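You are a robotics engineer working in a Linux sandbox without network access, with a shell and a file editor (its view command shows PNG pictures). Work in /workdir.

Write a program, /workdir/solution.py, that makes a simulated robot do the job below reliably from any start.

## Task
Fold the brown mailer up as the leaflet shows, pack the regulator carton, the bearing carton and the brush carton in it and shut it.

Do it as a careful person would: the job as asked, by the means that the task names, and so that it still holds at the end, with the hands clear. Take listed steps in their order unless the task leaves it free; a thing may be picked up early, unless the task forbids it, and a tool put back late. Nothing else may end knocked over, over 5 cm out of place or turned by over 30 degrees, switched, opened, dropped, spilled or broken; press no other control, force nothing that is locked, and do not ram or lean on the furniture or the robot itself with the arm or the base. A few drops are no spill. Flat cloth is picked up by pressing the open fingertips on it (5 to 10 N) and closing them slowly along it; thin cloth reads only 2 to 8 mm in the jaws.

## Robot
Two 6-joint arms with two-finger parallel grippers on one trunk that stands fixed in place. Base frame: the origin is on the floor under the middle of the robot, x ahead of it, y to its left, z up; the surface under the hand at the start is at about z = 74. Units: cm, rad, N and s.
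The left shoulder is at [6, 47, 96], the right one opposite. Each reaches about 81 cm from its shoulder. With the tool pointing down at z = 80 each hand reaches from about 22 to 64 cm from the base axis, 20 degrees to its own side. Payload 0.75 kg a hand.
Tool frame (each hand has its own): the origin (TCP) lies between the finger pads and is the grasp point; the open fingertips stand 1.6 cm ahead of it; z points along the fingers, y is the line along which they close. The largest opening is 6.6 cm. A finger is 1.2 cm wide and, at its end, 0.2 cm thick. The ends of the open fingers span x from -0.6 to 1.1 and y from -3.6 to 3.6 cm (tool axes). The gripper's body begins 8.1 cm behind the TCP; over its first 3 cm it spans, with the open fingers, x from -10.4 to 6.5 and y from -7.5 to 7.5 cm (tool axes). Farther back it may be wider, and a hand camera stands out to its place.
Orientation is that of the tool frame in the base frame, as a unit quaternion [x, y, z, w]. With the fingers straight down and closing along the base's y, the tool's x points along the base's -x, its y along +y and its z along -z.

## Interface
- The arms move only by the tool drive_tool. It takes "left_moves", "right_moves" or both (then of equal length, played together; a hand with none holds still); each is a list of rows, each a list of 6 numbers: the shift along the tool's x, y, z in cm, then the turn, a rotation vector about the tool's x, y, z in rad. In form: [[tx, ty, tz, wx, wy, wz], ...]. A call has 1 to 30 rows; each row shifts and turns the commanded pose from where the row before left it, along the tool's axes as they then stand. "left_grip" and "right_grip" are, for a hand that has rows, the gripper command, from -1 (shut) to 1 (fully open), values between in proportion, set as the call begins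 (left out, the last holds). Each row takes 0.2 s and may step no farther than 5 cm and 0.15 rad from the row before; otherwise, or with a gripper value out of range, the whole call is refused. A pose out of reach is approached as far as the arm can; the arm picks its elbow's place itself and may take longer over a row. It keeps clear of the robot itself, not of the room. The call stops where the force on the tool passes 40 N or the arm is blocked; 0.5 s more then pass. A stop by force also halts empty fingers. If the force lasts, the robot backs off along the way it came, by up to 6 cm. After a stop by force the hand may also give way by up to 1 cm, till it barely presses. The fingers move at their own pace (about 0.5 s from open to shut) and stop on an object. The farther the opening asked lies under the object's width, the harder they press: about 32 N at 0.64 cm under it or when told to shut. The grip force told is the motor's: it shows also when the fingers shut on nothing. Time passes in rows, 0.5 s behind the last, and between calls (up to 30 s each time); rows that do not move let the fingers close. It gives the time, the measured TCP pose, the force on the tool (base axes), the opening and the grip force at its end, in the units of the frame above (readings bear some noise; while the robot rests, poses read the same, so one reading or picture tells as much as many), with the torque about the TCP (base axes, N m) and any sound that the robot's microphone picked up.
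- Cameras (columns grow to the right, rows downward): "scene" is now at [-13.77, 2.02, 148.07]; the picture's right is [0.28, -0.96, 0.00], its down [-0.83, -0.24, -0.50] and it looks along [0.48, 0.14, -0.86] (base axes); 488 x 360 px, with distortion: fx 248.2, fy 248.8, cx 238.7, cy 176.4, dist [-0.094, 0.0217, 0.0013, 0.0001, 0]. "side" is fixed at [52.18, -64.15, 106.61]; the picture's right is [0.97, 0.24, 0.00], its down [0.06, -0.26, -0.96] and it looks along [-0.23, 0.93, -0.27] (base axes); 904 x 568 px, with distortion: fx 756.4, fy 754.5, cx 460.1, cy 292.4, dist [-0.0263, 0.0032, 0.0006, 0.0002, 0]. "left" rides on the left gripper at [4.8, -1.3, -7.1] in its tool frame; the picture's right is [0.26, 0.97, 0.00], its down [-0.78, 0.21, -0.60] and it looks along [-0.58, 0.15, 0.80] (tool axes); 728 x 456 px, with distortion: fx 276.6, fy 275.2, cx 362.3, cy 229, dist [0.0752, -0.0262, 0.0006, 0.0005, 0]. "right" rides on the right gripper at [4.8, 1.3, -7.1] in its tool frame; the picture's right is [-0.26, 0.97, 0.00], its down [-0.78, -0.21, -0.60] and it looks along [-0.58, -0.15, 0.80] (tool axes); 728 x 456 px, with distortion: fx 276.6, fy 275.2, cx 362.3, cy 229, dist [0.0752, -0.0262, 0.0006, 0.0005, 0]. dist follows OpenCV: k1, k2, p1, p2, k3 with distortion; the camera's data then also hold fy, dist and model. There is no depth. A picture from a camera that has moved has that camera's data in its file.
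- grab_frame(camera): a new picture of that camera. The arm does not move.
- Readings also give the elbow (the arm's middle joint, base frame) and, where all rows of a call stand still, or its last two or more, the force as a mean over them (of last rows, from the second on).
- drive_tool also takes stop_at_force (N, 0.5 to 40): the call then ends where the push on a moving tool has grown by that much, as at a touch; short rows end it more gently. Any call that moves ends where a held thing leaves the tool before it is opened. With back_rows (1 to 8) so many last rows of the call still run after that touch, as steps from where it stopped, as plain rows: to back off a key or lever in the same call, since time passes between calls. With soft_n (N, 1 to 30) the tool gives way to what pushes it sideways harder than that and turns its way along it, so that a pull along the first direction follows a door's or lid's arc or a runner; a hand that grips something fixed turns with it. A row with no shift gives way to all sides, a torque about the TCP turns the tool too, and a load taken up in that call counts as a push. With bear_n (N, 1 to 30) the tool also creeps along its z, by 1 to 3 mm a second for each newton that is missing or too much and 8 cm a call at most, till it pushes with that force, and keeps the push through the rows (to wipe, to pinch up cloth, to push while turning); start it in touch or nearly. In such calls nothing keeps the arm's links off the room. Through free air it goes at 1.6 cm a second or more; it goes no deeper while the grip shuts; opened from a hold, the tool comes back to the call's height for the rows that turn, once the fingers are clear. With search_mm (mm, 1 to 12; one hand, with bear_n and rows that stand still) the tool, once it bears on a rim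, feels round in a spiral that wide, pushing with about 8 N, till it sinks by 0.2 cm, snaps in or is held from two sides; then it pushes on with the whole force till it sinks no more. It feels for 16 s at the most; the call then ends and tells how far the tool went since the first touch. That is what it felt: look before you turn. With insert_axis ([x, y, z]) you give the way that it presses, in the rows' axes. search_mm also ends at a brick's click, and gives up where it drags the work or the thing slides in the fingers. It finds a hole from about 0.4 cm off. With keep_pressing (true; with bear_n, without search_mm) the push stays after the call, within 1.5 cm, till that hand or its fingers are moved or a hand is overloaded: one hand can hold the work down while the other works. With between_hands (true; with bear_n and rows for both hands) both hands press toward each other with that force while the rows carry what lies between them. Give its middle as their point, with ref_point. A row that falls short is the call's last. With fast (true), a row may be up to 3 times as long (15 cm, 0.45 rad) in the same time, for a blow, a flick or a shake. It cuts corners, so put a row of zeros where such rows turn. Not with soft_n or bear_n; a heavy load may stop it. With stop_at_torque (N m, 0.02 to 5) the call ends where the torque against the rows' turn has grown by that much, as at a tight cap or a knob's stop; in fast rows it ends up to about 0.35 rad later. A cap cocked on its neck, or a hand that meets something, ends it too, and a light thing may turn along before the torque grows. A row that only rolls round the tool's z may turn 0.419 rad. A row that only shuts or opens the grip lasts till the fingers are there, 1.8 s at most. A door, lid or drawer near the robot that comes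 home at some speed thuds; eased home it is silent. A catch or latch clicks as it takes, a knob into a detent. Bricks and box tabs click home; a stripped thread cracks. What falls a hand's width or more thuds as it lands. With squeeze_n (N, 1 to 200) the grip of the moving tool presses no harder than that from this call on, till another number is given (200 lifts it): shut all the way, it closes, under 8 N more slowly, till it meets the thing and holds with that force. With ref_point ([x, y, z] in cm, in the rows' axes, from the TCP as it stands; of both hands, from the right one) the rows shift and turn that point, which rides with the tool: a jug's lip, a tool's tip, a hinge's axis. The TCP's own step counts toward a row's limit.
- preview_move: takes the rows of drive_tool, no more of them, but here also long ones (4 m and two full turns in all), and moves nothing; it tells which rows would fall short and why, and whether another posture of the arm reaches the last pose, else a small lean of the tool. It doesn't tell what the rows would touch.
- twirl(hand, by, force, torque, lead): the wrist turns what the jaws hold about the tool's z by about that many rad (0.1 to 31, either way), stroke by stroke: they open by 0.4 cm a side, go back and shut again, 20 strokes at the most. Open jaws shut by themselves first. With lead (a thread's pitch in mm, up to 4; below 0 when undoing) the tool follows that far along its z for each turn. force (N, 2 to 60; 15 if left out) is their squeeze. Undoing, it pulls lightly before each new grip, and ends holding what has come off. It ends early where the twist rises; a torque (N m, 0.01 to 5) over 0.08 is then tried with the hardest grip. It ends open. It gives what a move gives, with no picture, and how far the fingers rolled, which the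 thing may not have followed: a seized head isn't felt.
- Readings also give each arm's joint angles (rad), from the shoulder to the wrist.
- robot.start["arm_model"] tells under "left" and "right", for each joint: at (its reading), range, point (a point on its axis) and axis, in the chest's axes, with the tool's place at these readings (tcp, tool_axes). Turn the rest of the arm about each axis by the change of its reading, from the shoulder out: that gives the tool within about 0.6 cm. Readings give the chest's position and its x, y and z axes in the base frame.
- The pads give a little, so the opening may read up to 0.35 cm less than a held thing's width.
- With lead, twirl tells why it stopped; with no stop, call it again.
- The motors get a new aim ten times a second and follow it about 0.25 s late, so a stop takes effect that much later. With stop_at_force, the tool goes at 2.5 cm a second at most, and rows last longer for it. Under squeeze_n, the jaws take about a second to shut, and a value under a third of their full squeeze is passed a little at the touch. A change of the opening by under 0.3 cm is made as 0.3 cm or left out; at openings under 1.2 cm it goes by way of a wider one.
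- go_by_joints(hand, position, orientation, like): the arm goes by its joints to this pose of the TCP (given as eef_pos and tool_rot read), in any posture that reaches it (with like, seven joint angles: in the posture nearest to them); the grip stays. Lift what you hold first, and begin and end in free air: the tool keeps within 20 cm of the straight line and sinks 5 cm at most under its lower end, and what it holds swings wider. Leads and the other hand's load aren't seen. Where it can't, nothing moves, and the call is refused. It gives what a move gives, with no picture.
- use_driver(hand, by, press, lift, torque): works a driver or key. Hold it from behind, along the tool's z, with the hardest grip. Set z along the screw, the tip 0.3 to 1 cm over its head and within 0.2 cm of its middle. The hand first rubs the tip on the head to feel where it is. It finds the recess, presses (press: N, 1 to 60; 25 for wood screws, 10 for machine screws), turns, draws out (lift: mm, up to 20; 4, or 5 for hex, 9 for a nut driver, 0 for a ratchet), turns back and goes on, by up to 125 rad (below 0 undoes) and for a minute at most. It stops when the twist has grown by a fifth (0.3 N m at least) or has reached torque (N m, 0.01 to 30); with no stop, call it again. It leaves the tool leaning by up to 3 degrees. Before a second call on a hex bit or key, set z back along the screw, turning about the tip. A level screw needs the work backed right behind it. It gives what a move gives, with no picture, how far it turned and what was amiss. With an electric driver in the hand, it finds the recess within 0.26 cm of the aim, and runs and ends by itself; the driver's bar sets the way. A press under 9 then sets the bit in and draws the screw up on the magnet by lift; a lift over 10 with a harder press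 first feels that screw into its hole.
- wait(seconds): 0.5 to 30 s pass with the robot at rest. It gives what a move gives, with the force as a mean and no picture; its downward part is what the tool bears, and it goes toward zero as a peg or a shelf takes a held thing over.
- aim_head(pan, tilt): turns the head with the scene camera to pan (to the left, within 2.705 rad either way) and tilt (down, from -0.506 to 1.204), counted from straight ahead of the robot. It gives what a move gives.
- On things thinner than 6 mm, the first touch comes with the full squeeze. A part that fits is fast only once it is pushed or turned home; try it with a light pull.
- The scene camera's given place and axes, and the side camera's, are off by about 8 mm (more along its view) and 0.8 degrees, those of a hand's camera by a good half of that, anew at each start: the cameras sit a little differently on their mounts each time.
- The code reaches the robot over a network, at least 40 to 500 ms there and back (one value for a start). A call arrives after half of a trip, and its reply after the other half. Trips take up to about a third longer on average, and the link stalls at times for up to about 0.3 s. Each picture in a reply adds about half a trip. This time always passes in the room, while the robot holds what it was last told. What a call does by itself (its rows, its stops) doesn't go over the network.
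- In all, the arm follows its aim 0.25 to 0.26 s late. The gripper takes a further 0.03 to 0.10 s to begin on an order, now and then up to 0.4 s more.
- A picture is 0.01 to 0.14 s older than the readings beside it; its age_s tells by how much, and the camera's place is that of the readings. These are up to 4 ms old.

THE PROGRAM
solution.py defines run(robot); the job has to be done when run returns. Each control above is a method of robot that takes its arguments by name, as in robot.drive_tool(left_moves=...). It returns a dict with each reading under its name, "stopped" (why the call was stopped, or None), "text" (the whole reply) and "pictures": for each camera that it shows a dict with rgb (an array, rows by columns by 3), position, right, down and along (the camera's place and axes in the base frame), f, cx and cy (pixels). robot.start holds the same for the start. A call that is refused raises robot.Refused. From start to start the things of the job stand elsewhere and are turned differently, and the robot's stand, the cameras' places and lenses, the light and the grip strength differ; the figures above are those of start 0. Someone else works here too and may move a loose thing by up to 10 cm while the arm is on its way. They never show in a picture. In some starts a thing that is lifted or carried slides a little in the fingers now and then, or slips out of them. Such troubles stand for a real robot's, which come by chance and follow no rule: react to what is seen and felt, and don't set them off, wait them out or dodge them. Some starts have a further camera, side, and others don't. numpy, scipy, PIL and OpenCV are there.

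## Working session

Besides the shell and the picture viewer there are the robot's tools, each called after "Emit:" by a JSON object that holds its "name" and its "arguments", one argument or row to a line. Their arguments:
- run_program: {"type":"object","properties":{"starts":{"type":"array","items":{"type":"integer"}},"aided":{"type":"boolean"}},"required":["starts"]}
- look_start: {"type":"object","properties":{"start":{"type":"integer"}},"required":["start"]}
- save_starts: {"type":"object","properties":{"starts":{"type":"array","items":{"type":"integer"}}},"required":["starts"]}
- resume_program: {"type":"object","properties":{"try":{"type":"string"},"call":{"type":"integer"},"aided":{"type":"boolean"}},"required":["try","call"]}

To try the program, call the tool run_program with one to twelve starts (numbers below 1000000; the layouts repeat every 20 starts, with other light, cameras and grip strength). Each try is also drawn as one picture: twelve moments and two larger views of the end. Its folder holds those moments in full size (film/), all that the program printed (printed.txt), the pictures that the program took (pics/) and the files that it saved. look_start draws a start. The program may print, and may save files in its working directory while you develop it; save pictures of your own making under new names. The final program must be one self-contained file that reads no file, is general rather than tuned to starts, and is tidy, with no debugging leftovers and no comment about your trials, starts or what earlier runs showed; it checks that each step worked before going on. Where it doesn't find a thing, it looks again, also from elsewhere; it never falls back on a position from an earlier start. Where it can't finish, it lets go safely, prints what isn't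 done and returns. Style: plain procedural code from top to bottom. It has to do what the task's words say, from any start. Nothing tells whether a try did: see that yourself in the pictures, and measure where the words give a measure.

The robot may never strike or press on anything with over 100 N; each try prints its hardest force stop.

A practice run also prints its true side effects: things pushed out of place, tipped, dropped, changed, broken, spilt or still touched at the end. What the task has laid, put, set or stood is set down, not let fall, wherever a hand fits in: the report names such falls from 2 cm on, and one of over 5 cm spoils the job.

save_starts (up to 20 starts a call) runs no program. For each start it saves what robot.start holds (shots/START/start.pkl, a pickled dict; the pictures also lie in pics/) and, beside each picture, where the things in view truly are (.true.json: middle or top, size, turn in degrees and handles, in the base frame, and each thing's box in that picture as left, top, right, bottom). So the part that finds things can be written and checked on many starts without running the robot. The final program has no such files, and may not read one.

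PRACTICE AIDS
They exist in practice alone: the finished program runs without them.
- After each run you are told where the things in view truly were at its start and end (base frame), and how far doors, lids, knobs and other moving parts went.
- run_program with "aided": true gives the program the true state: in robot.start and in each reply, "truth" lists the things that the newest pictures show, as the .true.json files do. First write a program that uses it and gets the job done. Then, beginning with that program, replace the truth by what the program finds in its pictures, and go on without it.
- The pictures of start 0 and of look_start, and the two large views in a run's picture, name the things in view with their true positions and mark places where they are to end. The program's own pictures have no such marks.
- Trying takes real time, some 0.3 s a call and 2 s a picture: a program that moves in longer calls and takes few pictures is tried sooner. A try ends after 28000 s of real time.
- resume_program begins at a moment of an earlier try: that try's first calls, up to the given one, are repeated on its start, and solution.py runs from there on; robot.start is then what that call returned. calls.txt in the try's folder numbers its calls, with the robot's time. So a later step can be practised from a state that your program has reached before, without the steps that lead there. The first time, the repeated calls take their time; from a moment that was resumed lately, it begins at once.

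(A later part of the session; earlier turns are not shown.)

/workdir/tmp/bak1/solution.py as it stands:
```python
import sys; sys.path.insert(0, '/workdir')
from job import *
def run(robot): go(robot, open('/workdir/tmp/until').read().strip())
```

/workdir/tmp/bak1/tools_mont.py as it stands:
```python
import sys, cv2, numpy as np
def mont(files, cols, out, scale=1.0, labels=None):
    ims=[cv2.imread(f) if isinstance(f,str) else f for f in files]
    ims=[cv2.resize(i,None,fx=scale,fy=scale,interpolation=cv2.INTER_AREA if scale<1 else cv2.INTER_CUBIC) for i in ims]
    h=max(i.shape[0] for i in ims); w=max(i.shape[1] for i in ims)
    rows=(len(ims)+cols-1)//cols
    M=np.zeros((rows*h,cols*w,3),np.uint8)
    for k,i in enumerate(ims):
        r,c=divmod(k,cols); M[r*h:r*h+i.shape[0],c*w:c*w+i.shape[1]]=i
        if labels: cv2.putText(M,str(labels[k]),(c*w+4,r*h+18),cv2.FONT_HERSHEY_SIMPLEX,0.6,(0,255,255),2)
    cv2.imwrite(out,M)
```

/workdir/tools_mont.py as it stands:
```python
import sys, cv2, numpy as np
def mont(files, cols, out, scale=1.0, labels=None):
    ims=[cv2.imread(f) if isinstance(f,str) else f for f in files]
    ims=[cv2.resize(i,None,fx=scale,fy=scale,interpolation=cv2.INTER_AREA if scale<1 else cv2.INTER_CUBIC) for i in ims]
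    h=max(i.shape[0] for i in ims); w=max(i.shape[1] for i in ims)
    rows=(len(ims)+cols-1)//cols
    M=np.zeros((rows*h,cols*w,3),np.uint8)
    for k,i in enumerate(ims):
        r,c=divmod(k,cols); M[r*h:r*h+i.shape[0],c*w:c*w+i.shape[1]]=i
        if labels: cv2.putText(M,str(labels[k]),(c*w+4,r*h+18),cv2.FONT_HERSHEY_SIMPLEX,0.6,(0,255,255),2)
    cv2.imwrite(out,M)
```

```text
truly, at the start (base frame, cm): brown mailer middle [27.2, 19.8, 74.1], turned -73.0 degrees; regulator carton middle [44.6, -12.5, 75.0], turned 12.0 degrees; brown mailer inside top [27.6, 19.9, 74.3], turned -73.0 degrees; bearing carton middle [50.0, 5.7, 74.8], turned -58.0 degrees; brush carton middle [57.9, 14.6, 74.8], turned 150.0 degrees; brown mailer right inner wall middle [32.9, 0.8, 74.1], turned to 0.0 degrees (shut 90.0, open 0.0); brown mailer right wall top middle [31.8, 4.4, 74.1], turned to 0.0 degrees (shut 90.0, open 0.0); brown mailer right outer wall middle [30.7, 8.0, 74.1], turned to -0.0 degrees (shut 90.0, open 0.0); brown mailer right front ear middle [21.8, 6.7, 74.1], turned to -0.0 degrees (shut 90.0, open 0.0); brown mailer left back ear middle [32.6, 32.9, 74.1], turned to 0.0 degrees (shut 90.0, open 0.0); brown mailer right back ear middle [38.9, 11.8, 74.1], turned to 0.0 degrees (shut 90.0, open 0.0); brown mailer back wall middle [35.9, 22.4, 74.1], turned to -0.0 degrees (shut 90.0, open 0.0); brown mailer left lid wing middle [41.5, 34.8, 74.1], turned to 0.0 degrees (shut 90.0, open 0.0); brown mailer left outer wall middle [23.6, 31.6, 74.1], turned to -0.0 degrees (shut 90.0, open 0.0); brown mailer lid middle [44.5, 25.0, 74.1], turned to -0.0 degrees (shut 90.0, open 0.0); brown mailer left wall top middle [22.6, 35.2, 74.1], turned to 0.0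 degrees (shut 90.0, open 0.0)
truly, at the end (base frame, cm): brown mailer middle [36.3, 1.8, 74.1], turned -86.0 degrees; regulator carton middle [36.1, 4.7, 75.3], turned 6.0 degrees; brown mailer inside top [36.7, 1.9, 74.3], turned -86.0 degrees; bearing carton middle [35.5, 5.4, 77.1], turned -175.0 degrees; brush carton middle [35.1, -1.6, 75.1], turned 4.0 degrees; brown mailer right wall top middle [37.0, -6.6, 81.1], turned to 80.4 degrees (shut 90.0, open 0.0); brown mailer left wall top middle [35.7, 10.3, 81.1], turned to 80.2 degrees (shut 90.0, open 0.0); brown mailer right front ear middle [33.8, -6.9, 77.5], turned to 89.5 degrees (shut 90.0, open 0.0); brown mailer right outer wall middle [37.0, -7.0, 77.6], turned to 89.7 degrees (shut 90.0, open 0.0); brown mailer left outer wall middle [35.7, 10.7, 77.6], turned to 89.7 degrees (shut 90.0, open 0.0); brown mailer right inner wall middle [36.9, -6.3, 77.8], turned to 99.0 degrees (shut 90.0, open 0.0); brown mailer left front ear middle [32.5, 10.1, 77.5], turned to 89.5 degrees (shut 90.0, open 0.0); brown mailer right lid wing middle [37.1, -5.8, 78.3], turned to 90.1 degrees (shut 90.0, open 0.0); brown mailer left lid wing middle [35.9, 9.6, 78.3], turned to 89.3 degrees (shut 90.0, open 0.0); brown mailer left inner wall middle [35.7, 10.0, 77.8], turned to 99.1 degrees (shut 90.0, open 0.0); brown mailer left back ear middle [38.8, 10.6, 77.4], turned to 89.5 degrees (shut 90.0, open 0.0)
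truly, parts that move: brown mailer right inner wall turns from 90 (shut) to 0 (open) degrees: 0 at the start, 0 to 107.4 on the way, 99 at the end; brown mailer right wall top turns from 90 (shut) to 0 (open) degrees: 0 at the start, -3.2 to 96 on the way, 80.4 at the end; brown mailer right outer wall turns from 90 (shut) to 0 (open) degrees: -0 at the start, -3.5 to 90.3 on the way, 89.7 at the end; brown mailer right front ear turns from 90 (shut) to 0 (open) degrees: -0 at the start, -19.4 to 156.3 on the way, 89.5 at the end; brown mailer left back ear turns from 90 (shut) to 0 (open) degrees: 0 at the start, -68.2 to 169.2 on the way, 89.5 at the end; brown mailer right back ear turns from 90 (shut) to 0 (open) degrees: 0 at the start, -68.2 to 159.7 on the way, 89.5 at the end; brown mailer back wall turns from 90 (shut) to 0 (open) degrees: -0 at the start, -0.1 to 161 on the way, 90.1 at the end; brown mailer left lid wing turns from 90 (shut) to 0 (open) degrees: 0 at the start, -13.9 to 170.7 on the way, 89.3 at the end
The mailer is folded, packed and shut.

start 219: the program ran to its end; ended at 676 s after 313 calls; force stops 2, the hardest at 44 N; side effects: none; picture: runs/089_start219/film.png
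truly, at the start (base frame, cm): brown mailer middle [33.3, 5.9, 74.1], turned -35.0 degrees; regulator carton middle [65.9, -15.4, 75.0], turned -49.0 degrees; brown mailer inside top [33.5, 6.2, 74.3], turned -35.0 degrees; bearing carton middle [50.4, -21.6, 74.8], turned 83.0 degrees; brush carton middle [57.6, -10.2, 74.8], turned -60.0 degrees; brown mailer left outer wall middle [23.2, 13.0, 74.1], turned to -0.0 degrees (shut 90.0, open 0.0); brown mailer left wall top middle [20.1, 15.2, 74.1], turned to 0.0 degrees (shut 90.0, open 0.0); brown mailer left back ear middle [29.4, 19.6, 74.1], turned to 0.0 degrees (shut 90.0, open 0.0); brown mailer right front ear middle [37.1, -7.8, 74.1], turned to -0.0 degrees (shut 90.0, open 0.0); brown mailer left front ear middle [19.1, 4.9, 74.1], turned to -0.0 degrees (shut 90.0, open 0.0); brown mailer back wall middle [38.5, 13.4, 74.1], turned to -0.0 degrees (shut 90.0, open 0.0); brown mailer left inner wall middle [17.1, 17.3, 74.1], turned to 0.0 degrees (shut 90.0, open 0.0); brown mailer front wall middle [28.0, -1.5, 74.1], turned to 0.0 degrees (shut 90.0, open 0.0); brown mailer left lid wing middle [35.3, 26.6, 74.1], turned to 0.0 degrees (shut 90.0, open 0.0); brown mailer lid middle [43.7, 20.7, 74.1], turned to -0.0 degrees (shut 90.0, open 0.0); brown mailer right outer wall middle [43.3, -1.2, 74.1], turned to -0.0 degrees (shut 90.0, open 0.0)
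truly, at the end (base frame, cm): brown mailer middle [42.5, 5.2, 74.1], turned -110.0 degrees; regulator carton middle [65.9, -15.4, 75.0], turned -49.0 degrees; brown mailer inside top [42.8, 5.0, 74.3], turned -110.0 degrees; bearing carton middle [50.4, -21.6, 74.8], turned 83.0 degrees; brush carton middle [57.6, -10.2, 74.8], turned -60.0 degrees; brown mailer right wall top middle [39.6, -2.9, 81.1], turned to 80.9 degrees (shut 90.0, open 0.0); brown mailer right front ear middle [36.6, -1.8, 77.4], turned to 89.5 degrees (shut 90.0, open 0.0); brown mailer front wall middle [37.2, 7.1, 77.6], turned to 90.5 degrees (shut 90.0, open 0.0); brown mailer right inner wall middle [39.7, -2.5, 77.8], turned to 98.4 degrees (shut 90.0, open 0.0); brown mailer right outer wall middle [39.4, -3.2, 77.6], turned to 89.7 degrees (shut 90.0, open 0.0); brown mailer right lid wing middle [44.6, -6.5, 86.5], turned to 0.2 degrees (shut 90.0, open 0.0); brown mailer lid middle [48.0, 3.1, 86.5], turned to 0.5 degrees (shut 90.0, open 0.0); brown mailer right back ear middle [42.6, -3.9, 77.5], turned to 89.5 degrees (shut 90.0, open 0.0); brown mailer tuck flap middle [47.6, 3.3, 95.1], turned to 10.9 degrees (shut 90.0, open 0.0); brown mailer left lid wing middle [51.6, 12.8, 86.5], turned to -0.7 degrees (shut 90.0, open 0.0); brown mailer back wall middle [47.9, 3.2, 77.6], turned to 88.4 degrees (shut 90.0, open 0.0)
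truly, parts that move: brown mailer left outer wall turns from 90 (shut) to 0 (open) degrees: -0 at the start, -2.9 to 2.7 on the way, 2.5 at the end; brown mailer left wall top turns from 90 (shut) to 0 (open) degrees: 0 at the start, -1.5 to 45.3 on the way, 20.7 at the end; brown mailer left back ear turns from 90 (shut) to 0 (open) degrees: 0 at the start, -55.6 to 171.2 on the way, 87.8 at the end; brown mailer right front ear turns from 90 (shut) to 0 (open) degrees: -0 at the start, -27.2 to 164.1 on the way, 89.5 at the end; brown mailer left front ear turns from 90 (shut) to 0 (open) degrees: -0 at the start, -27.2 to 23.2 on the way, 5.1 at the end; brown mailer back wall turns from 90 (shut) to 0 (open) degrees: -0 at the start, -0.1 to 157.1 on the way, 88.4 at the end; brown mailer left inner wall turns from 90 (shut) to 0 (open) degrees: 0 at the start, -0.1 to 74.3 on the way, 36.9 at the end; brown mailer front wall turns from 90 (shut) to 0 (open) degrees: 0 at the start, 0 to 149.2 on the way, 90.5 at the end
Stopped, because the mailer does not look as it should. Not done: roll and lock the left wall; bring the tray to the packing place; pack the regulator carton; pack the bearing carton; pack the brush carton; fold the tuck flap; fold the wings; shut the lid.
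```

```bash
cd /workdir && cmp mailer.py solution.py && echo same; ls runs/089_start219/pics | tr '\n' ' ' | sed 's/[0-9]*_[a-z]*\.json//g' | cut -c1-3000; echo; tail -120 runs/089_start219/calls.txt | tr '\n' ';'; cat pm.py
```

```text
same
 000_left.png  000_right.png  000_scene.png  000_side.png  004_scene.png  007_left.png  009_left.png  012_left.png  014_left.png  017_left.png  021_right.png  023_right.png  026_right.png  028_right.png  031_right.png  033_scene.png  034_scene.png  035_scene.png  036_scene.png  044_left.png  063_left.png  079_scene.png  081_right.png  109_scene.png  111_left.png  118_right.png  136_right.png  138_right.png  147_left.png  176_left.png  178_left.png  195_left.png  213_left.png  235_left.png  249_left.png  256_left.png  265_right.png  278_right.png  280_right.png  299_right.png  325_right.png  335_left.png  347_left.png  348_scene.png  350_left.png  351_scene.png  353_left.png  354_scene.png 

194 393.9 s drive_tool;195 394.8 s drive_tool;196 398.9 s drive_tool;197 405.6 s drive_tool;198 408.9 s drive_tool;199 409.2 s grab_frame;200 411.6 s drive_tool;201 413.3 s drive_tool;202 418.1 s drive_tool;203 419.8 s drive_tool;204 423.5 s drive_tool;205 426.4 s drive_tool;206 428.0 s drive_tool;207 431.7 s drive_tool;208 433.1 s drive_tool;209 438.3 s drive_tool;210 441.2 s drive_tool;211 441.3 s grab_frame;212 445.1 s drive_tool;213 446.7 s drive_tool;214 451.2 s drive_tool;215 453.1 s drive_tool;216 457.2 s drive_tool;217 459.8 s drive_tool;218 459.9 s grab_frame;219 467.0 s drive_tool;220 468.3 s drive_tool;221 469.8 s drive_tool;222 471.6 s drive_tool;223 472.8 s drive_tool;224 474.7 s drive_tool;225 478.6 s drive_tool;226 478.8 s grab_frame;227 482.5 s drive_tool;228 484.2 s drive_tool;229 489.1 s drive_tool;230 490.9 s drive_tool;231 494.6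 s drive_tool;232 497.4 s drive_tool;233 499.2 s drive_tool;234 503.8 s drive_tool;235 505.6 s drive_tool;236 509.8 s drive_tool;237 515.3 s drive_tool;238 515.5 s grab_frame;239 516.8 s drive_tool;240 517.0 s grab_frame;241 522.2 s drive_tool;242 523.7 s drive_tool;243 524.8 s drive_tool;244 528.7 s drive_tool;245 530.4 s drive_tool;246 532.1 s drive_tool;247 535.6 s drive_tool;248 537.5 s drive_tool;249 539.6 s drive_tool;250 544.5 s drive_tool;251 547.5 s drive_tool;252 550.8 s drive_tool;253 552.3 s drive_tool;254 555.1 s drive_tool;255 558.3 s drive_tool;256 560.4 s drive_tool;257 560.6 s grab_frame;258 566.1 s drive_tool;259 570.1 s drive_tool;260 571.6 s drive_tool;261 573.2 s drive_tool;262 574.4 s drive_tool;263 575.5 s drive_tool;264 579.0 s drive_tool;265 583.5 s drive_tool;266 588.0 s drive_tool;267 590.7 s drive_tool;268 593.2 s drive_tool;269 594.2 s drive_tool;270 595.7 s drive_tool;271 597.0 s drive_tool;272 598.3 s drive_tool;273 599.5 s drive_tool;274 600.6 s drive_tool;275 601.9 s drive_tool;276 603.2 s drive_tool;277 604.2 s drive_tool;278 605.8 s drive_tool;279 607.3 s drive_tool;280 608.8 s drive_tool;281 613.7 s drive_tool;282 614.0 s grab_frame;283 621.0 s drive_tool;284 622.5 s drive_tool;285 624.0 s drive_tool;286 625.9 s drive_tool;287 627.0 s drive_tool;288 629.1 s drive_tool;289 635.8 s drive_tool;290 637.3 s drive_tool;291 637.4 s grab_frame;292 643.0 s drive_tool;293 644.5 s drive_tool;294 645.6 s drive_tool;295 649.9 s drive_tool;296 651.6 s drive_tool;297 653.3 s drive_tool;298 656.8 s drive_tool;299 658.6 s drive_tool;300 660.7 s drive_tool;301 665.5 s drive_tool;302 665.7 s grab_frame;303 666.4 s grab_frame;304 667.8 s drive_tool;305 668.0 s grab_frame;306 668.4 s grab_frame;307 669.8 s drive_tool;308 670.0 s grab_frame;309 670.4 s grab_frame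;310 672.1 s drive_tool;311 673.1 s drive_tool;312 674.7 s drive_tool;313 676.1 s drive_tool;import sys, glob
from tools_mont import mont
d=glob.glob(f'runs/{sys.argv[1]}*/pics')[0]; names=sys.argv[2].split(',')
fs=[glob.glob(f'{d}/{int(n):03d}_*.png')[0] for n in names]
mont(fs,int(sys.argv[3]),'tmp/a.png',float(sys.argv[4]),[f.split('/')[-1][:-4] for f in fs])
```

View /workdir/runs/089_start219/film.png

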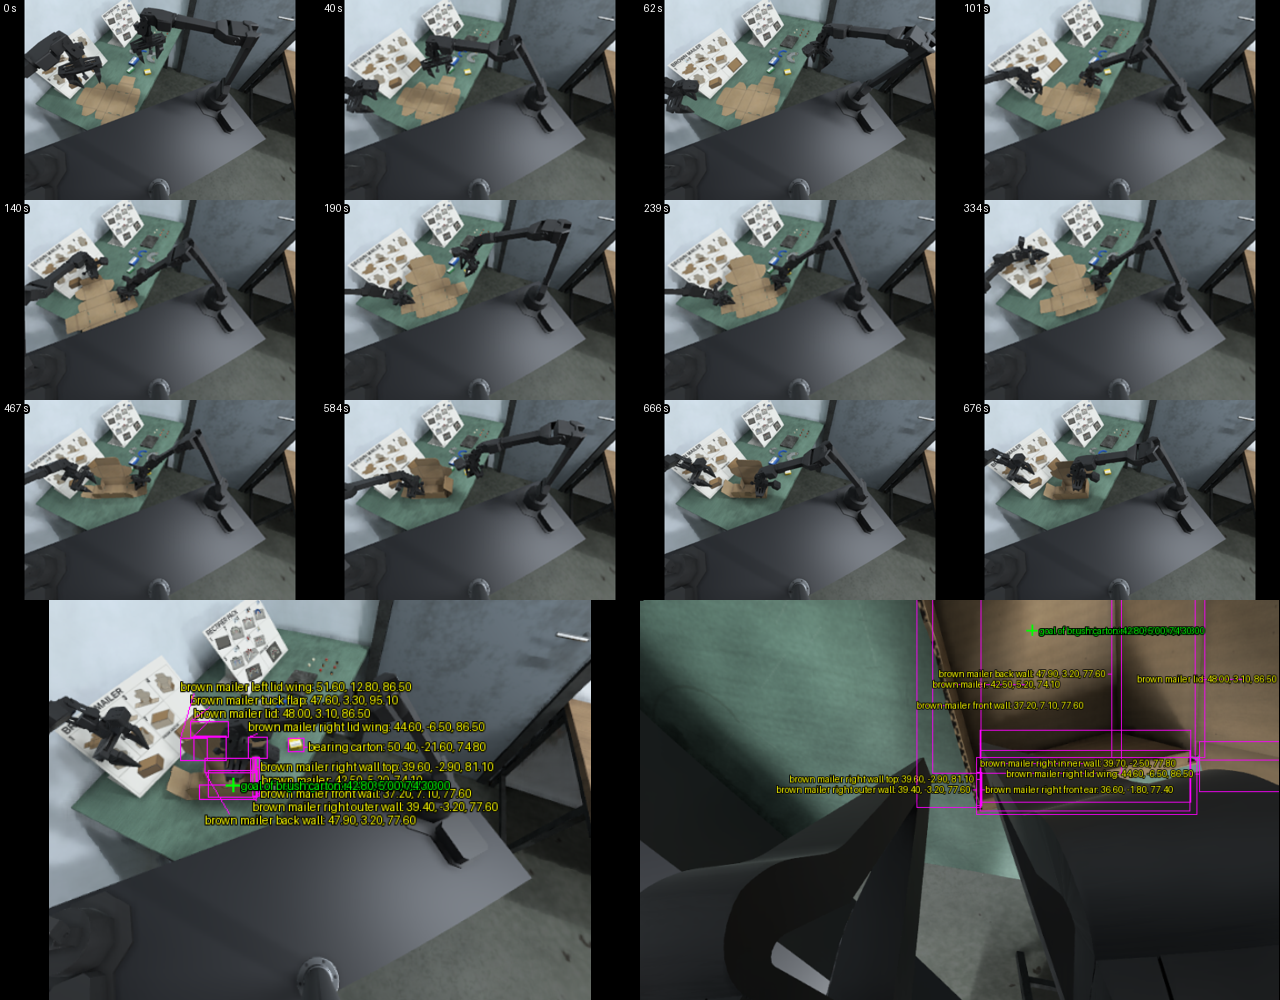

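```bash
cd /workdir && python pm.py 089_start219 213,235,249,256,265,278,280,299,325,335,347,350 3 0.7 && grep -n "^def \|^STEPS" mailer.py | sed -n 1,400p | awk -F: '{printf "%s:%s; ", $1, $2}' | sed 's/def //g; s/([^;]*;/;/g'
```

```text
30:vec; 34:unit; 38:cos; 42:sin; 46:turn; 50:ry; 55:rz; 60:rotation_between; 77:shoulder; 81:links; 89:tcp_at; 94:tip_at; 99:jacobian; 105:joints_for; 121:solve; 140:reaches; 150:read_pose; 154:width; 158:pinches_card; 162:joints; 169:tip; 173:aim; 177:force_of; 181:between; 186:lifted; 190:take_stock; 196:fill_in; 209:plan_rows; 227:drive; 237:move; 268:swing; 273:goto; 277:descend; 282:track; 291:press; 297:lift_off; 301:pinch; 308:tool; 316:leaning; 324:pointing; 331:across; 336:swung; 348:draw_blank; 373:trace_rim; 389:side_angles; 393:locked_side; 400:folded; 411:placed; 416:rim_points; 421:at; 427:local_pose; 432:local_tip; 436:cuboid; 452:colours; 471:shoot; 477:lens; 502:sample; 506:plan_view; 511:cell_of; 515:value_at; 519:disc; 523:silhouette; 530:misfit; 539:outline; 559:find_edges; 573:locate; 634:reconsider; 648:unsure; 655:find_mailer; 675:chart_bench; 684:chart_things; 703:find_carton; 763:parked; 767:headroom; 774:raised_panels; 782:gap; 792:routes; 807:travel; 825:park; 838:sight; 845:search; 862:watch_pose; 866:glance; 883:is_at; 887:inland; 892:survey; 918:spy; 927:seek; 955:paint; 959:chart_cartons; 966:footprints; 974:on_bench; 978:free_spots; 989:astride; 995:over; 999:workable; 1003:grasp_pose; 1009:grasps; 1024:plan_shift; 1045:homeward; 1050:hooks; 1065:nips; 1076:plan_rake; 1090:approach; 1120:holds; 1124:lower_onto; 1136:pick; 1149:put; 1173:rake; 1194:shift_carton; 1206:swept_zone; 1225:clear_bench; 1250:seen_in_tray; 1257:check_tray; 1267:pack; 1303:straddle; 1323:rock; 1345:by_inner_wall; 1352:bend_overhang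; 1367:pry; 1382:scoop; 1404:hold_down; 1410:steady; 1426:haul; 1437:drag; 1457:tuck_in_reach; 1461:by_tuck; 1467:take_flat_tuck; 1486:fetch_blank; 1504:place_blank; 1532:room_all_round; 1538:hold_flat; 1545:pry_panels; 1562:on_wall; 1567:into_wall; 1571:crease; 1584:overfold_back; 1608:fold_back; 1618:reach_front; 1623:raise_front; 1642:overfold_front; 1657:fold_front; 1673:push_ear; 1701:fold_ears; 1715:hold_front; 1732:leave_front; 1736:fold_left_ears; 1740:fold_right_ears; 1749:raise_side; 1768:right_back; 1795:iron; 1811:roll_side; 1841:fold_side; 1856:fold_right_side; 1860:fold_left_side; 1867:place_tray; 1890:on_lid; 1896:on_tuck; 1900:beside_lid; 1904:take_tuck; 1916:leave_tuck; 1921:straighten_tuck; 1931:crease_tuck; 1943:fold_wing; 1968:fold_wings; 1977:dip_lid; 1987:hold_rim; 1997:fork; 2001:outside; 2007:tuck_in; 2029:on_top; 2034:press_lid; 2043:tucked; 2048:shut_lid; 2071:begin; 2089:let_go; 2101:STEPS = ; 2122:run; 
```

View /workdir/tmp/a.png

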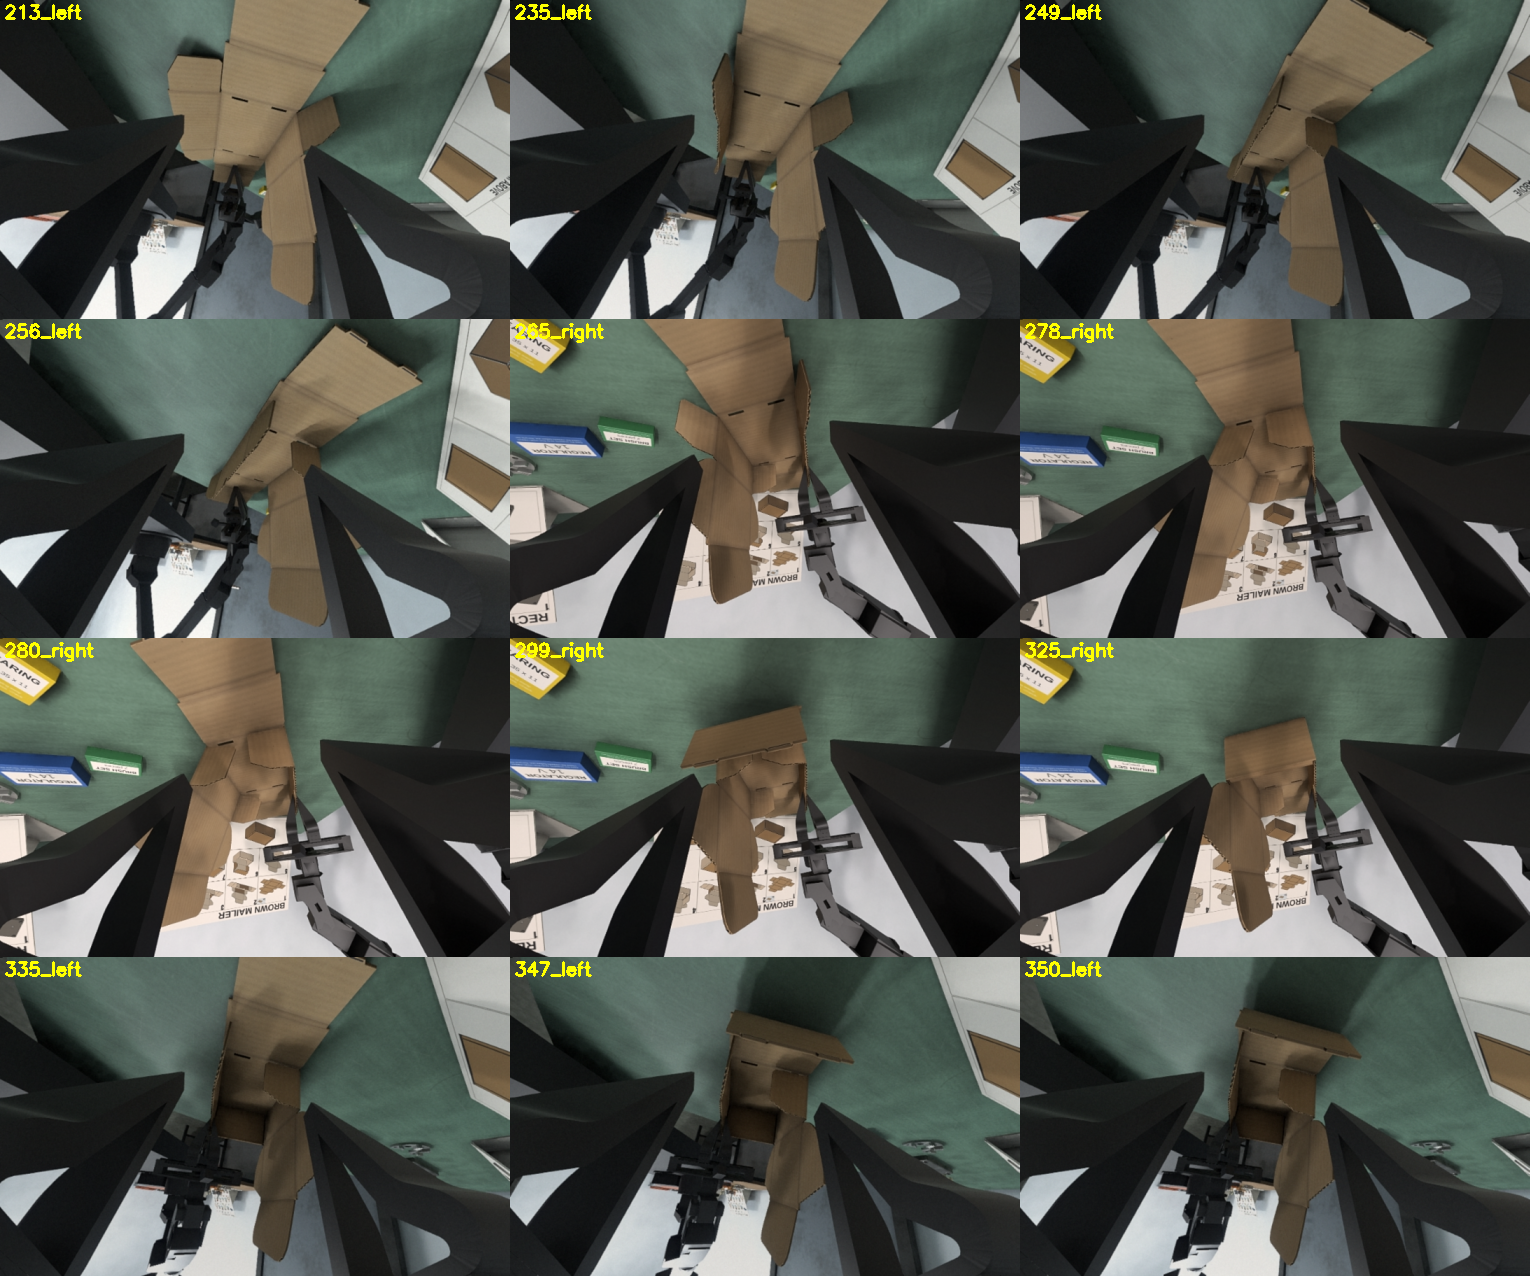

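```bash
cd /workdir && sed -n 1555,1890p mailer.py
```

```text
    pry('left', 'front')


# ---------------------------------------------------------------- front and back walls, ears

# A crease springs back by some 65 degrees, so each wall and ear is folded far past upright.

def on_wall(side, a, r, u, off):
    """A point r up the front (side -1) or back (side 1) wall at angle a, and off outside it."""
    return vec(u, side * (WALL_V + r * cos(a) + off * sin(a)), MID_CARD + r * sin(a) - off * cos(a))


def into_wall(side, a):
    return vec(0, -side * sin(a), cos(a))


def crease(h, side, goal):
    """Press a wall that lies over the base on down to an angle, and tell whether it got there."""
    for force in (14, 22, 28) + (31,) * 10:
        p = local_tip(h)
        a = np.degrees(np.arctan2(p[2] - 0.35, side * p[1] - WALL_V))
        if a > goal:
            break
        press(h, rz(S['place'][2]) @ into_wall(side, a) * force)
        if np.linalg.norm(local_tip(h) - p) > 1.5:
            break
    return a > goal - 2


def overfold_back(goal):
    """Push the lid over to the front from behind, working down it to the back wall."""
    h, first = 'left', S['angles']['back'] - 2

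    def way(a, r, tilt, u=-4.5, off=0.6):
        R = tool(h, np.interp(a, (48, 80), (-1, 12)), tilt, 90)
        return at(on_wall(1, a, r, u, off), R, into_wall(1, a) * max(0, a - 55) * 0.27 / r)

    _, behind, top = on_wall(1, first, 24, 0, 0) + (0, 0.9, 0.6)
    arc = [(65, 17, 78), (80, 17, 80), (95, 17, 80), (108, 17, 72), (120, 16, 62), (130, 13, 52), (136, 9.5, 40),
           (141, 6.8, 30)]
    goto(h, at(vec(-7, 5, 27), tool(h, 0, 60, 90)), SHUT)
    move(h, [at(vec(-5.5, behind, top + 4), tool(h, -5, 74, 90))], free=True)
    move(h, [at(vec(-5.5, behind, top - 1.5), tool(h, -4, 76, 90)), way(first, 17, 78, off=2.5)], step=2, free=True)
    move(h, [way(first, 17, 78)] + [way(*point) for point in arc if point[0] > first], step=2)
    move(h, [way(147, 6.5, 25, off=0.35)], step=0.5)
    creased = crease(h, 1, goal)
    move(h, [tip(h)] + [way(*point) for point in arc[:0:-1]] + [way(72, 17, 78), way(72, 21, 70, -11, 2)],
         step=2, free=True)
    move(h, [at(vec(-17, 2, 23), tool(h, 0, 50, 90))], free=True)
    S['angles'].update(back=86, left_back_ear=-26, right_back_ear=-26)
    return creased


def fold_back():
    for goal in (155, 156, 157):
        creased = overfold_back(goal)
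        glance('left', {'back': 10, 'front': 8, 'left_back_ear': 10}, [{'back': 70}, {'back': 50}])
        if S['angles']['back'] > (75 if creased else 88):
            return
    if S['angles']['back'] < 78:
        raise Stuck('the back wall does not stay up')


def reach_front(R):
    for pose in (at(vec(-20, -6, 20), tool('left', 0, 20, 60)), at(vec(-12, -9, 14), R)):
        goto('left', pose)


def raise_front():
    """Get an open finger under the pried front wall and push it past upright."""
    h, R = 'left', leaning(-V, 5, -U)
    reach_front(R)
    goto(h, at(vec(4, -9, 8), R), OPEN)
    move(h, [at(vec(4, -10.15, 0.35), R, -3 * UP)], step=0.45)
    press(h, -4 * UP)
    level = local_tip(h)[2] - MID_CARD

    def way(a):
        r, off = np.interp(a, (0, 40, 80), (6.5, 6.2, 5.6)), np.interp(a, (40, 90), (0, 0.2))
        p = on_wall(-1, a, r, 4, off) + vec(0, 3, level + 0.2 * (1 - cos(a)))
        return at(p, R, np.interp(a, (30, 60), (4, 0)) * V)

    move(h, [(*way(0)[:2], way(0)[2] - 4 * UP)] + [way(a) for a in range(8, 41, 8)], step=0.5)
    move(h, [way(a) for a in np.linspace(40, 110, 9)[1:]], step=1.2)
    move(h, [way(a) for a in range(100, 49, -10)] + [lifted(way(45), 6)], free=True)


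def overfold_front(goal):
    h, R = 'left', leaning(-V, 12, -U)

    def way(a, off=0.5):
        return at(on_wall(-1, a, 6, 4, off), R, into_wall(-1, a) * (a - 50) * 0.045)

    goto(h, at(vec(4, -13, 9.5), R), SHUT)
    move(h, [at(vec(4, v, z), R) for v, z in ((-13, 3), (-11.2, 3), (-9.6, 4.6))]
         + [way(a) for a in range(80, 141, 10)], step=1.5)
    move(h, [way(148, off=0.3)], step=0.5)
    crease(h, -1, goal)
    move(h, [tip(h)] + [way(a) for a in range(140, 69, -10)] + [at(vec(4, -10, 10), R)], step=1.5, free=True)
    S['angles'].update(front=82, left_front_ear=-6, right_front_ear=-6)


def fold_front():
    for goal in (146, 149, 152):
        if S['angles']['front'] < 35:
            if S['angles']['front'] < PRIED:
                pry('left', 'front')
            raise_front()
        else:
            reach_front(leaning(-V, 12, -U))
        overfold_front(goal)
        glance('left', {'back': 6, 'front': 6, 'left_back_ear': 10, 'left_front_ear': 8},
               [{'front': a} for a in (55, 25, 5)])
        if S['angles']['front'] > 74:
            return
    raise Stuck('the front wall does not stay up')


def push_ear(h, side):
    """Swing an ear of the front (side -1) or back (side 1) wall in, and tell whether the finger got round.

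    The finger pushes low, so that the wall stays up.
    """
    s, z = SIDE[h], 3.4 if side > 0 else 2.9

    def way(a, r=4.3, off=0.75):
        def blend(*values):
            return np.interp(a, (-20, 30, 90, 120, 160), values)

        R = (tool(h, blend(-2, 5, -10, -14, -15), blend(52, 58, 58, 58, 58), 76) if side > 0 else
             tool(h, blend(-13, -20, -10, 0, 8), blend(44, 48, 54, 57, 54), blend(50, 60, 75, 80, 100)))
        v = 5.8 - r * sin(a) + off * cos(a) + z * blend(0.1, 0.1, 0.12, 0.25, 0.4)
        return at(vec(s * (8.5 + r * cos(a) + off * sin(a)), side * v, z), R,
                  -vec(s * sin(a), side * cos(a), 0) * np.interp(a, (0, 155), (0, 2.5)))

    first = -42 if side > 0 else -20
    goto(h, lifted(way(-20, 11, 1 if side > 0 else -3), 5), SHUT)
    if not move(h, [way(first, 7.5, 1.5) if side > 0 else way(first, 9, 0), way(first, 4.4, 1.5)]):
        lift_off(h, 6)
        return False
    done = (move(h, [way(a) for a in (first, first / 2, *range(0, 121, 15))], step=1.0)
            and move(h, [way(a) for a in (135, 145, 160)], step=1.0))
    move(h, [way(a) for a in (140, 120, 100, 80)] + [lifted(way(80, 4, 9), 3)], step=1.5, free=True)
    return done


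def fold_ears(h, walls):
    """Fold one side's ears in. walls holds the angles to which the walls sink in doing so."""
    ears = {h + '_back_ear': 1, h + '_front_ear': -1}
    for _ in range(3):
        for ear, side in ears.items():
            if S['angles'][ear] < 60 and push_ear(h, side):
                S['angles'][ear] = 86
        S['angles'].update(walls)
        glance(h, dict.fromkeys([*walls, *ears], 10), [{ear: a} for ear in ears for a in (35, -10)])
        if all(S['angles'][ear] > 60 for ear in ears):
            return
    raise Stuck(f'the {h} ears do not stay in')


def hold_front(h):
    """Pinch the front wall, set it upright and press the mailer down by it."""
    s = SIDE[h]
    R, p = turn(V, s * 17) @ leaning(-V, 0, s * U), vec(s * 5, -WALL_V, 4.8)
    for _ in range(3):
        top = p - 3.4 * cos(S['angles']['front']) * V
        goto(h, at(top + vec(s * 2, 0, 9), R), 6)
        move(h, [at(top, R)], free=True)
        if pinch(h, at(p, R), 6):
            press(h, -18 * UP)
            S['angles']['front'] = 90
            return
        leave_front(h)
        glance(h, {'front': 10})
    raise Stuck('the front wall cannot be held')


def leave_front(h):
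    move(h, [tip(h)] * 3 + [lifted(tip(h), 0, 6)], 3, free=True)


def fold_left_ears():
    fold_ears('left', {'back': 78, 'front': 68})


def fold_right_ears():
    hold_front('left')
    lift_off('right', 8)
    glance('right', {'back': 10, 'right_back_ear': 10, 'right_front_ear': 10})
    fold_ears('right', {'back': 66})


# ---------------------------------------------------------------- side walls

def raise_side(h):
    """Pinch the inner wall and bring the outer wall upright by it once, to crease it."""
    s, R = SIDE[h], turn(U, 9) @ leaning(SIDE[h] * U, 0, -V)

    def way(a):
        return at(vec(s * (8.82 + 7.58 * cos(a)), -1.4, 4.33 + 7.58 * sin(a)), R)

    for _ in range(4):
        pry(h, h + '_inner')
        if scoop(h, h + '_inner', vec(s * 16.4, -1.4, MID_CARD), R, 2.6):
            move(h, [way(a) for a in (10, 25, 40, 55, 70, 80, 90)], step=1)
            move(h, [way(a) for a in (75, 60, 45)], step=1)
            move(h, [way(45)] * 3 + [at(vec(s * 16.2, -1.4, 15), R)], OPEN, free=True)
            S['angles'].update(side_angles(h, 40, 2, 33))
            return
        S['angles'][h + '_inner'] = 25
    raise Stuck(f'the {h} inner wall cannot be taken')


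def right_back(h):
    """Set the back wall just short of upright.

    Leaning more, it lifts its ear into the side wall's fold; leaning less, the lid's wing is in the way.
    """
    s = SIDE[h]

    def way(a, u=5.0):
        R = tool(h, np.interp(a, (50, 80), (-8, 10)), 82, 90)
        return at(on_wall(1, a, 20.5, s * u, 0.6), R, into_wall(1, a) * max(0, a - 60) * 0.012)

    for goal in (88.5, 90.5, 93):
        if S['angles']['back'] < 84.5:
            goto(h, at(vec(s * 24, 4, 22), tool(h, 0, 45, 90)), SHUT)
            goto(h, way(52, 15))
            move(h, [way(a) for a in (52, 60, 75, 82)], step=2)
            move(h, [way(goal)], step=0.6)
            move(h, [way(82), way(76), way(70), way(70, 15)], step=2, free=True)
            goto(h, at(vec(s * 24, 2, 22), tool(h, 0, 45, 90)))
            S['angles']['back'] = 87
        glance(h, {'back': 6, **side_angles(h, 8, 8, 10)}, [{'back': 72}, side_angles(h, 90, 90, 90)])
        if S['angles']['back'] >= 84.5:
            return
    if S['angles']['back'] < 80:
        raise Stuck('the back wall does not stay upright')


def iron(h):
    """Push the side wall upright and press its top strip flat with the side of the shut fingers."""
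    s = SIDE[h]

    def way(u, z, tilt=88, force=0):
        R = tool(h, -9, tilt, 90)
        return at(vec(s * u, -1.2, z) - R @ vec(1.7, 0, -2.4), R, force * vec(-s * (tilt - 58) / 110, 0, -1))

    goto(h, way(24, 13, 70), SHUT)
    move(h, [way(22, 8.5, 82), way(16, 9), way(12, 9.3), way(9.2, 8.9)], step=1.2, free=True)
    for point in ((8.7, 7.9, 88, 6), (8.5, 7.3, 86, 29), (8.5, 7.2, 70, 27), (8.5, 7.2, 60, 24)):
        if not move(h, [way(*point)], step=0.4):
            break
    move(h, [way(8.5, 8, 58), way(11, 10.5, 58), way(17, 13.5, 55), way(24, 15, 50)], step=2, free=True)


def roll_side(h):
    """Roll the inner wall down inside with one finger, the other one outside, and press its tabs home."""
    s = SIDE[h]

    def way(u, z, tilt=0, jaws=OPEN, force=0):
        R = tool(h, 0, tilt, 178)
        return at(vec(s * u, -2.4, z) - across(R, s * U * cos(tilt) - UP * sin(tilt)) * jaws / 2, R, -force * UP)

    entry = [way(u, z, 17) for u, z in ((18, 13), (16, 11), (13, 9.6), (9, 8.8), (5, 7.4), (3.6, 6.6))]
    goto(h, at(vec(s * 24, -3, 17), tool(h, 0, 20, 120)))
    goto(h, entry[0], OPEN)
    move(h, entry[1:4], step=1.2, free=True)
    move(h, entry[4:], step=0.8)
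    for u, z, tilt, jaws in ((3.6, 5.8, 12, 5.7), (4.2, 3.6, 6, 4.8), (5.0, 2.3, 2, 4.0), (5.8, 1.6, 0, 3.2)):
        move(h, [way(u, z, tilt, jaws)] * 2, jaws, step=0.7)
        if local_tip(h)[2] > z + 1.0 or width(h) > jaws + 0.35:
            move(h, [way(3.6, 5.8, 12)] + entry[::-1], OPEN, step=1.2, free=True)
            return
    z = local_tip(h)[2]
    clamp = way(7.9, z + 0.7, 0, 1)
    move(h, [way(7.0, z + 0.2, 0, 2), way(7.9, z + 0.5, 0, 1), clamp], SHUT)
    move(h, [clamp] * 2)
    move(h, [clamp] * 3, SHUT, squeeze_n=8)
    for rise in (0.2, -0.3, -0.8):
        if S['clicks'] < 2 and width(h) < 1.6:
            move(h, [way(7.9, z + rise, 0, 1, 8)], step=0.3)
    move(h, [way(7.9, 2.2, 0, 1)] * 3, max(3.5, width(h) + 2), squeeze_n=200)
    move(h, [way(7.9, 6, 0, 1), at(vec(s * 8.4, -2.2, 10), turn(U, 9) @ tool(h, 0, 0, 178))], free=True)


def fold_side(h):
    """Fold a side wall over its ears until both its tabs have clicked into the base."""
    raise_side(h)
    S['clicks'] = 0
    for _ in range(4):
        right_back(h)
        for step in (iron, roll_side):
            step(h)
            if S['clicks'] >= 2:
                S['angles'].update(locked_side(h), back=88)
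                return
        S['angles'].update(side_angles(h, 50, 45, 45))
    raise Stuck(f'the tabs of the {h} wall do not click in')


def fold_right_side():
    fold_side('right')


def fold_left_side():
    glance('right')
    hold_front('right')
    leave_front('left')
    fold_side('left')


def place_tray():
    """Draw the tray closer by its front wall, which the right hand still holds."""
    h = 'right'
    glance('left')
    goto('left', parked('left'))
    for _ in range(3):
        grip = local_pose(h)
        move(h, [tip(h)])
        haul(h, grip, [S['packing']], 0.25)
        leave_front(h)
        glance(h, {'lid': 5})
        if is_at(S['packing']):
            break
        hold_front(h)
    else:
        raise Stuck('the tray does not come to where it can be packed')
    glance('left', {'lid': 5}, [{'tuck': 55}])
    if S['angles']['tuck'] > 35:
        straighten_tuck()


# ---------------------------------------------------------------- the lid

def on_lid(panel, p, R, force=(0, 0, 0), **angles):
```

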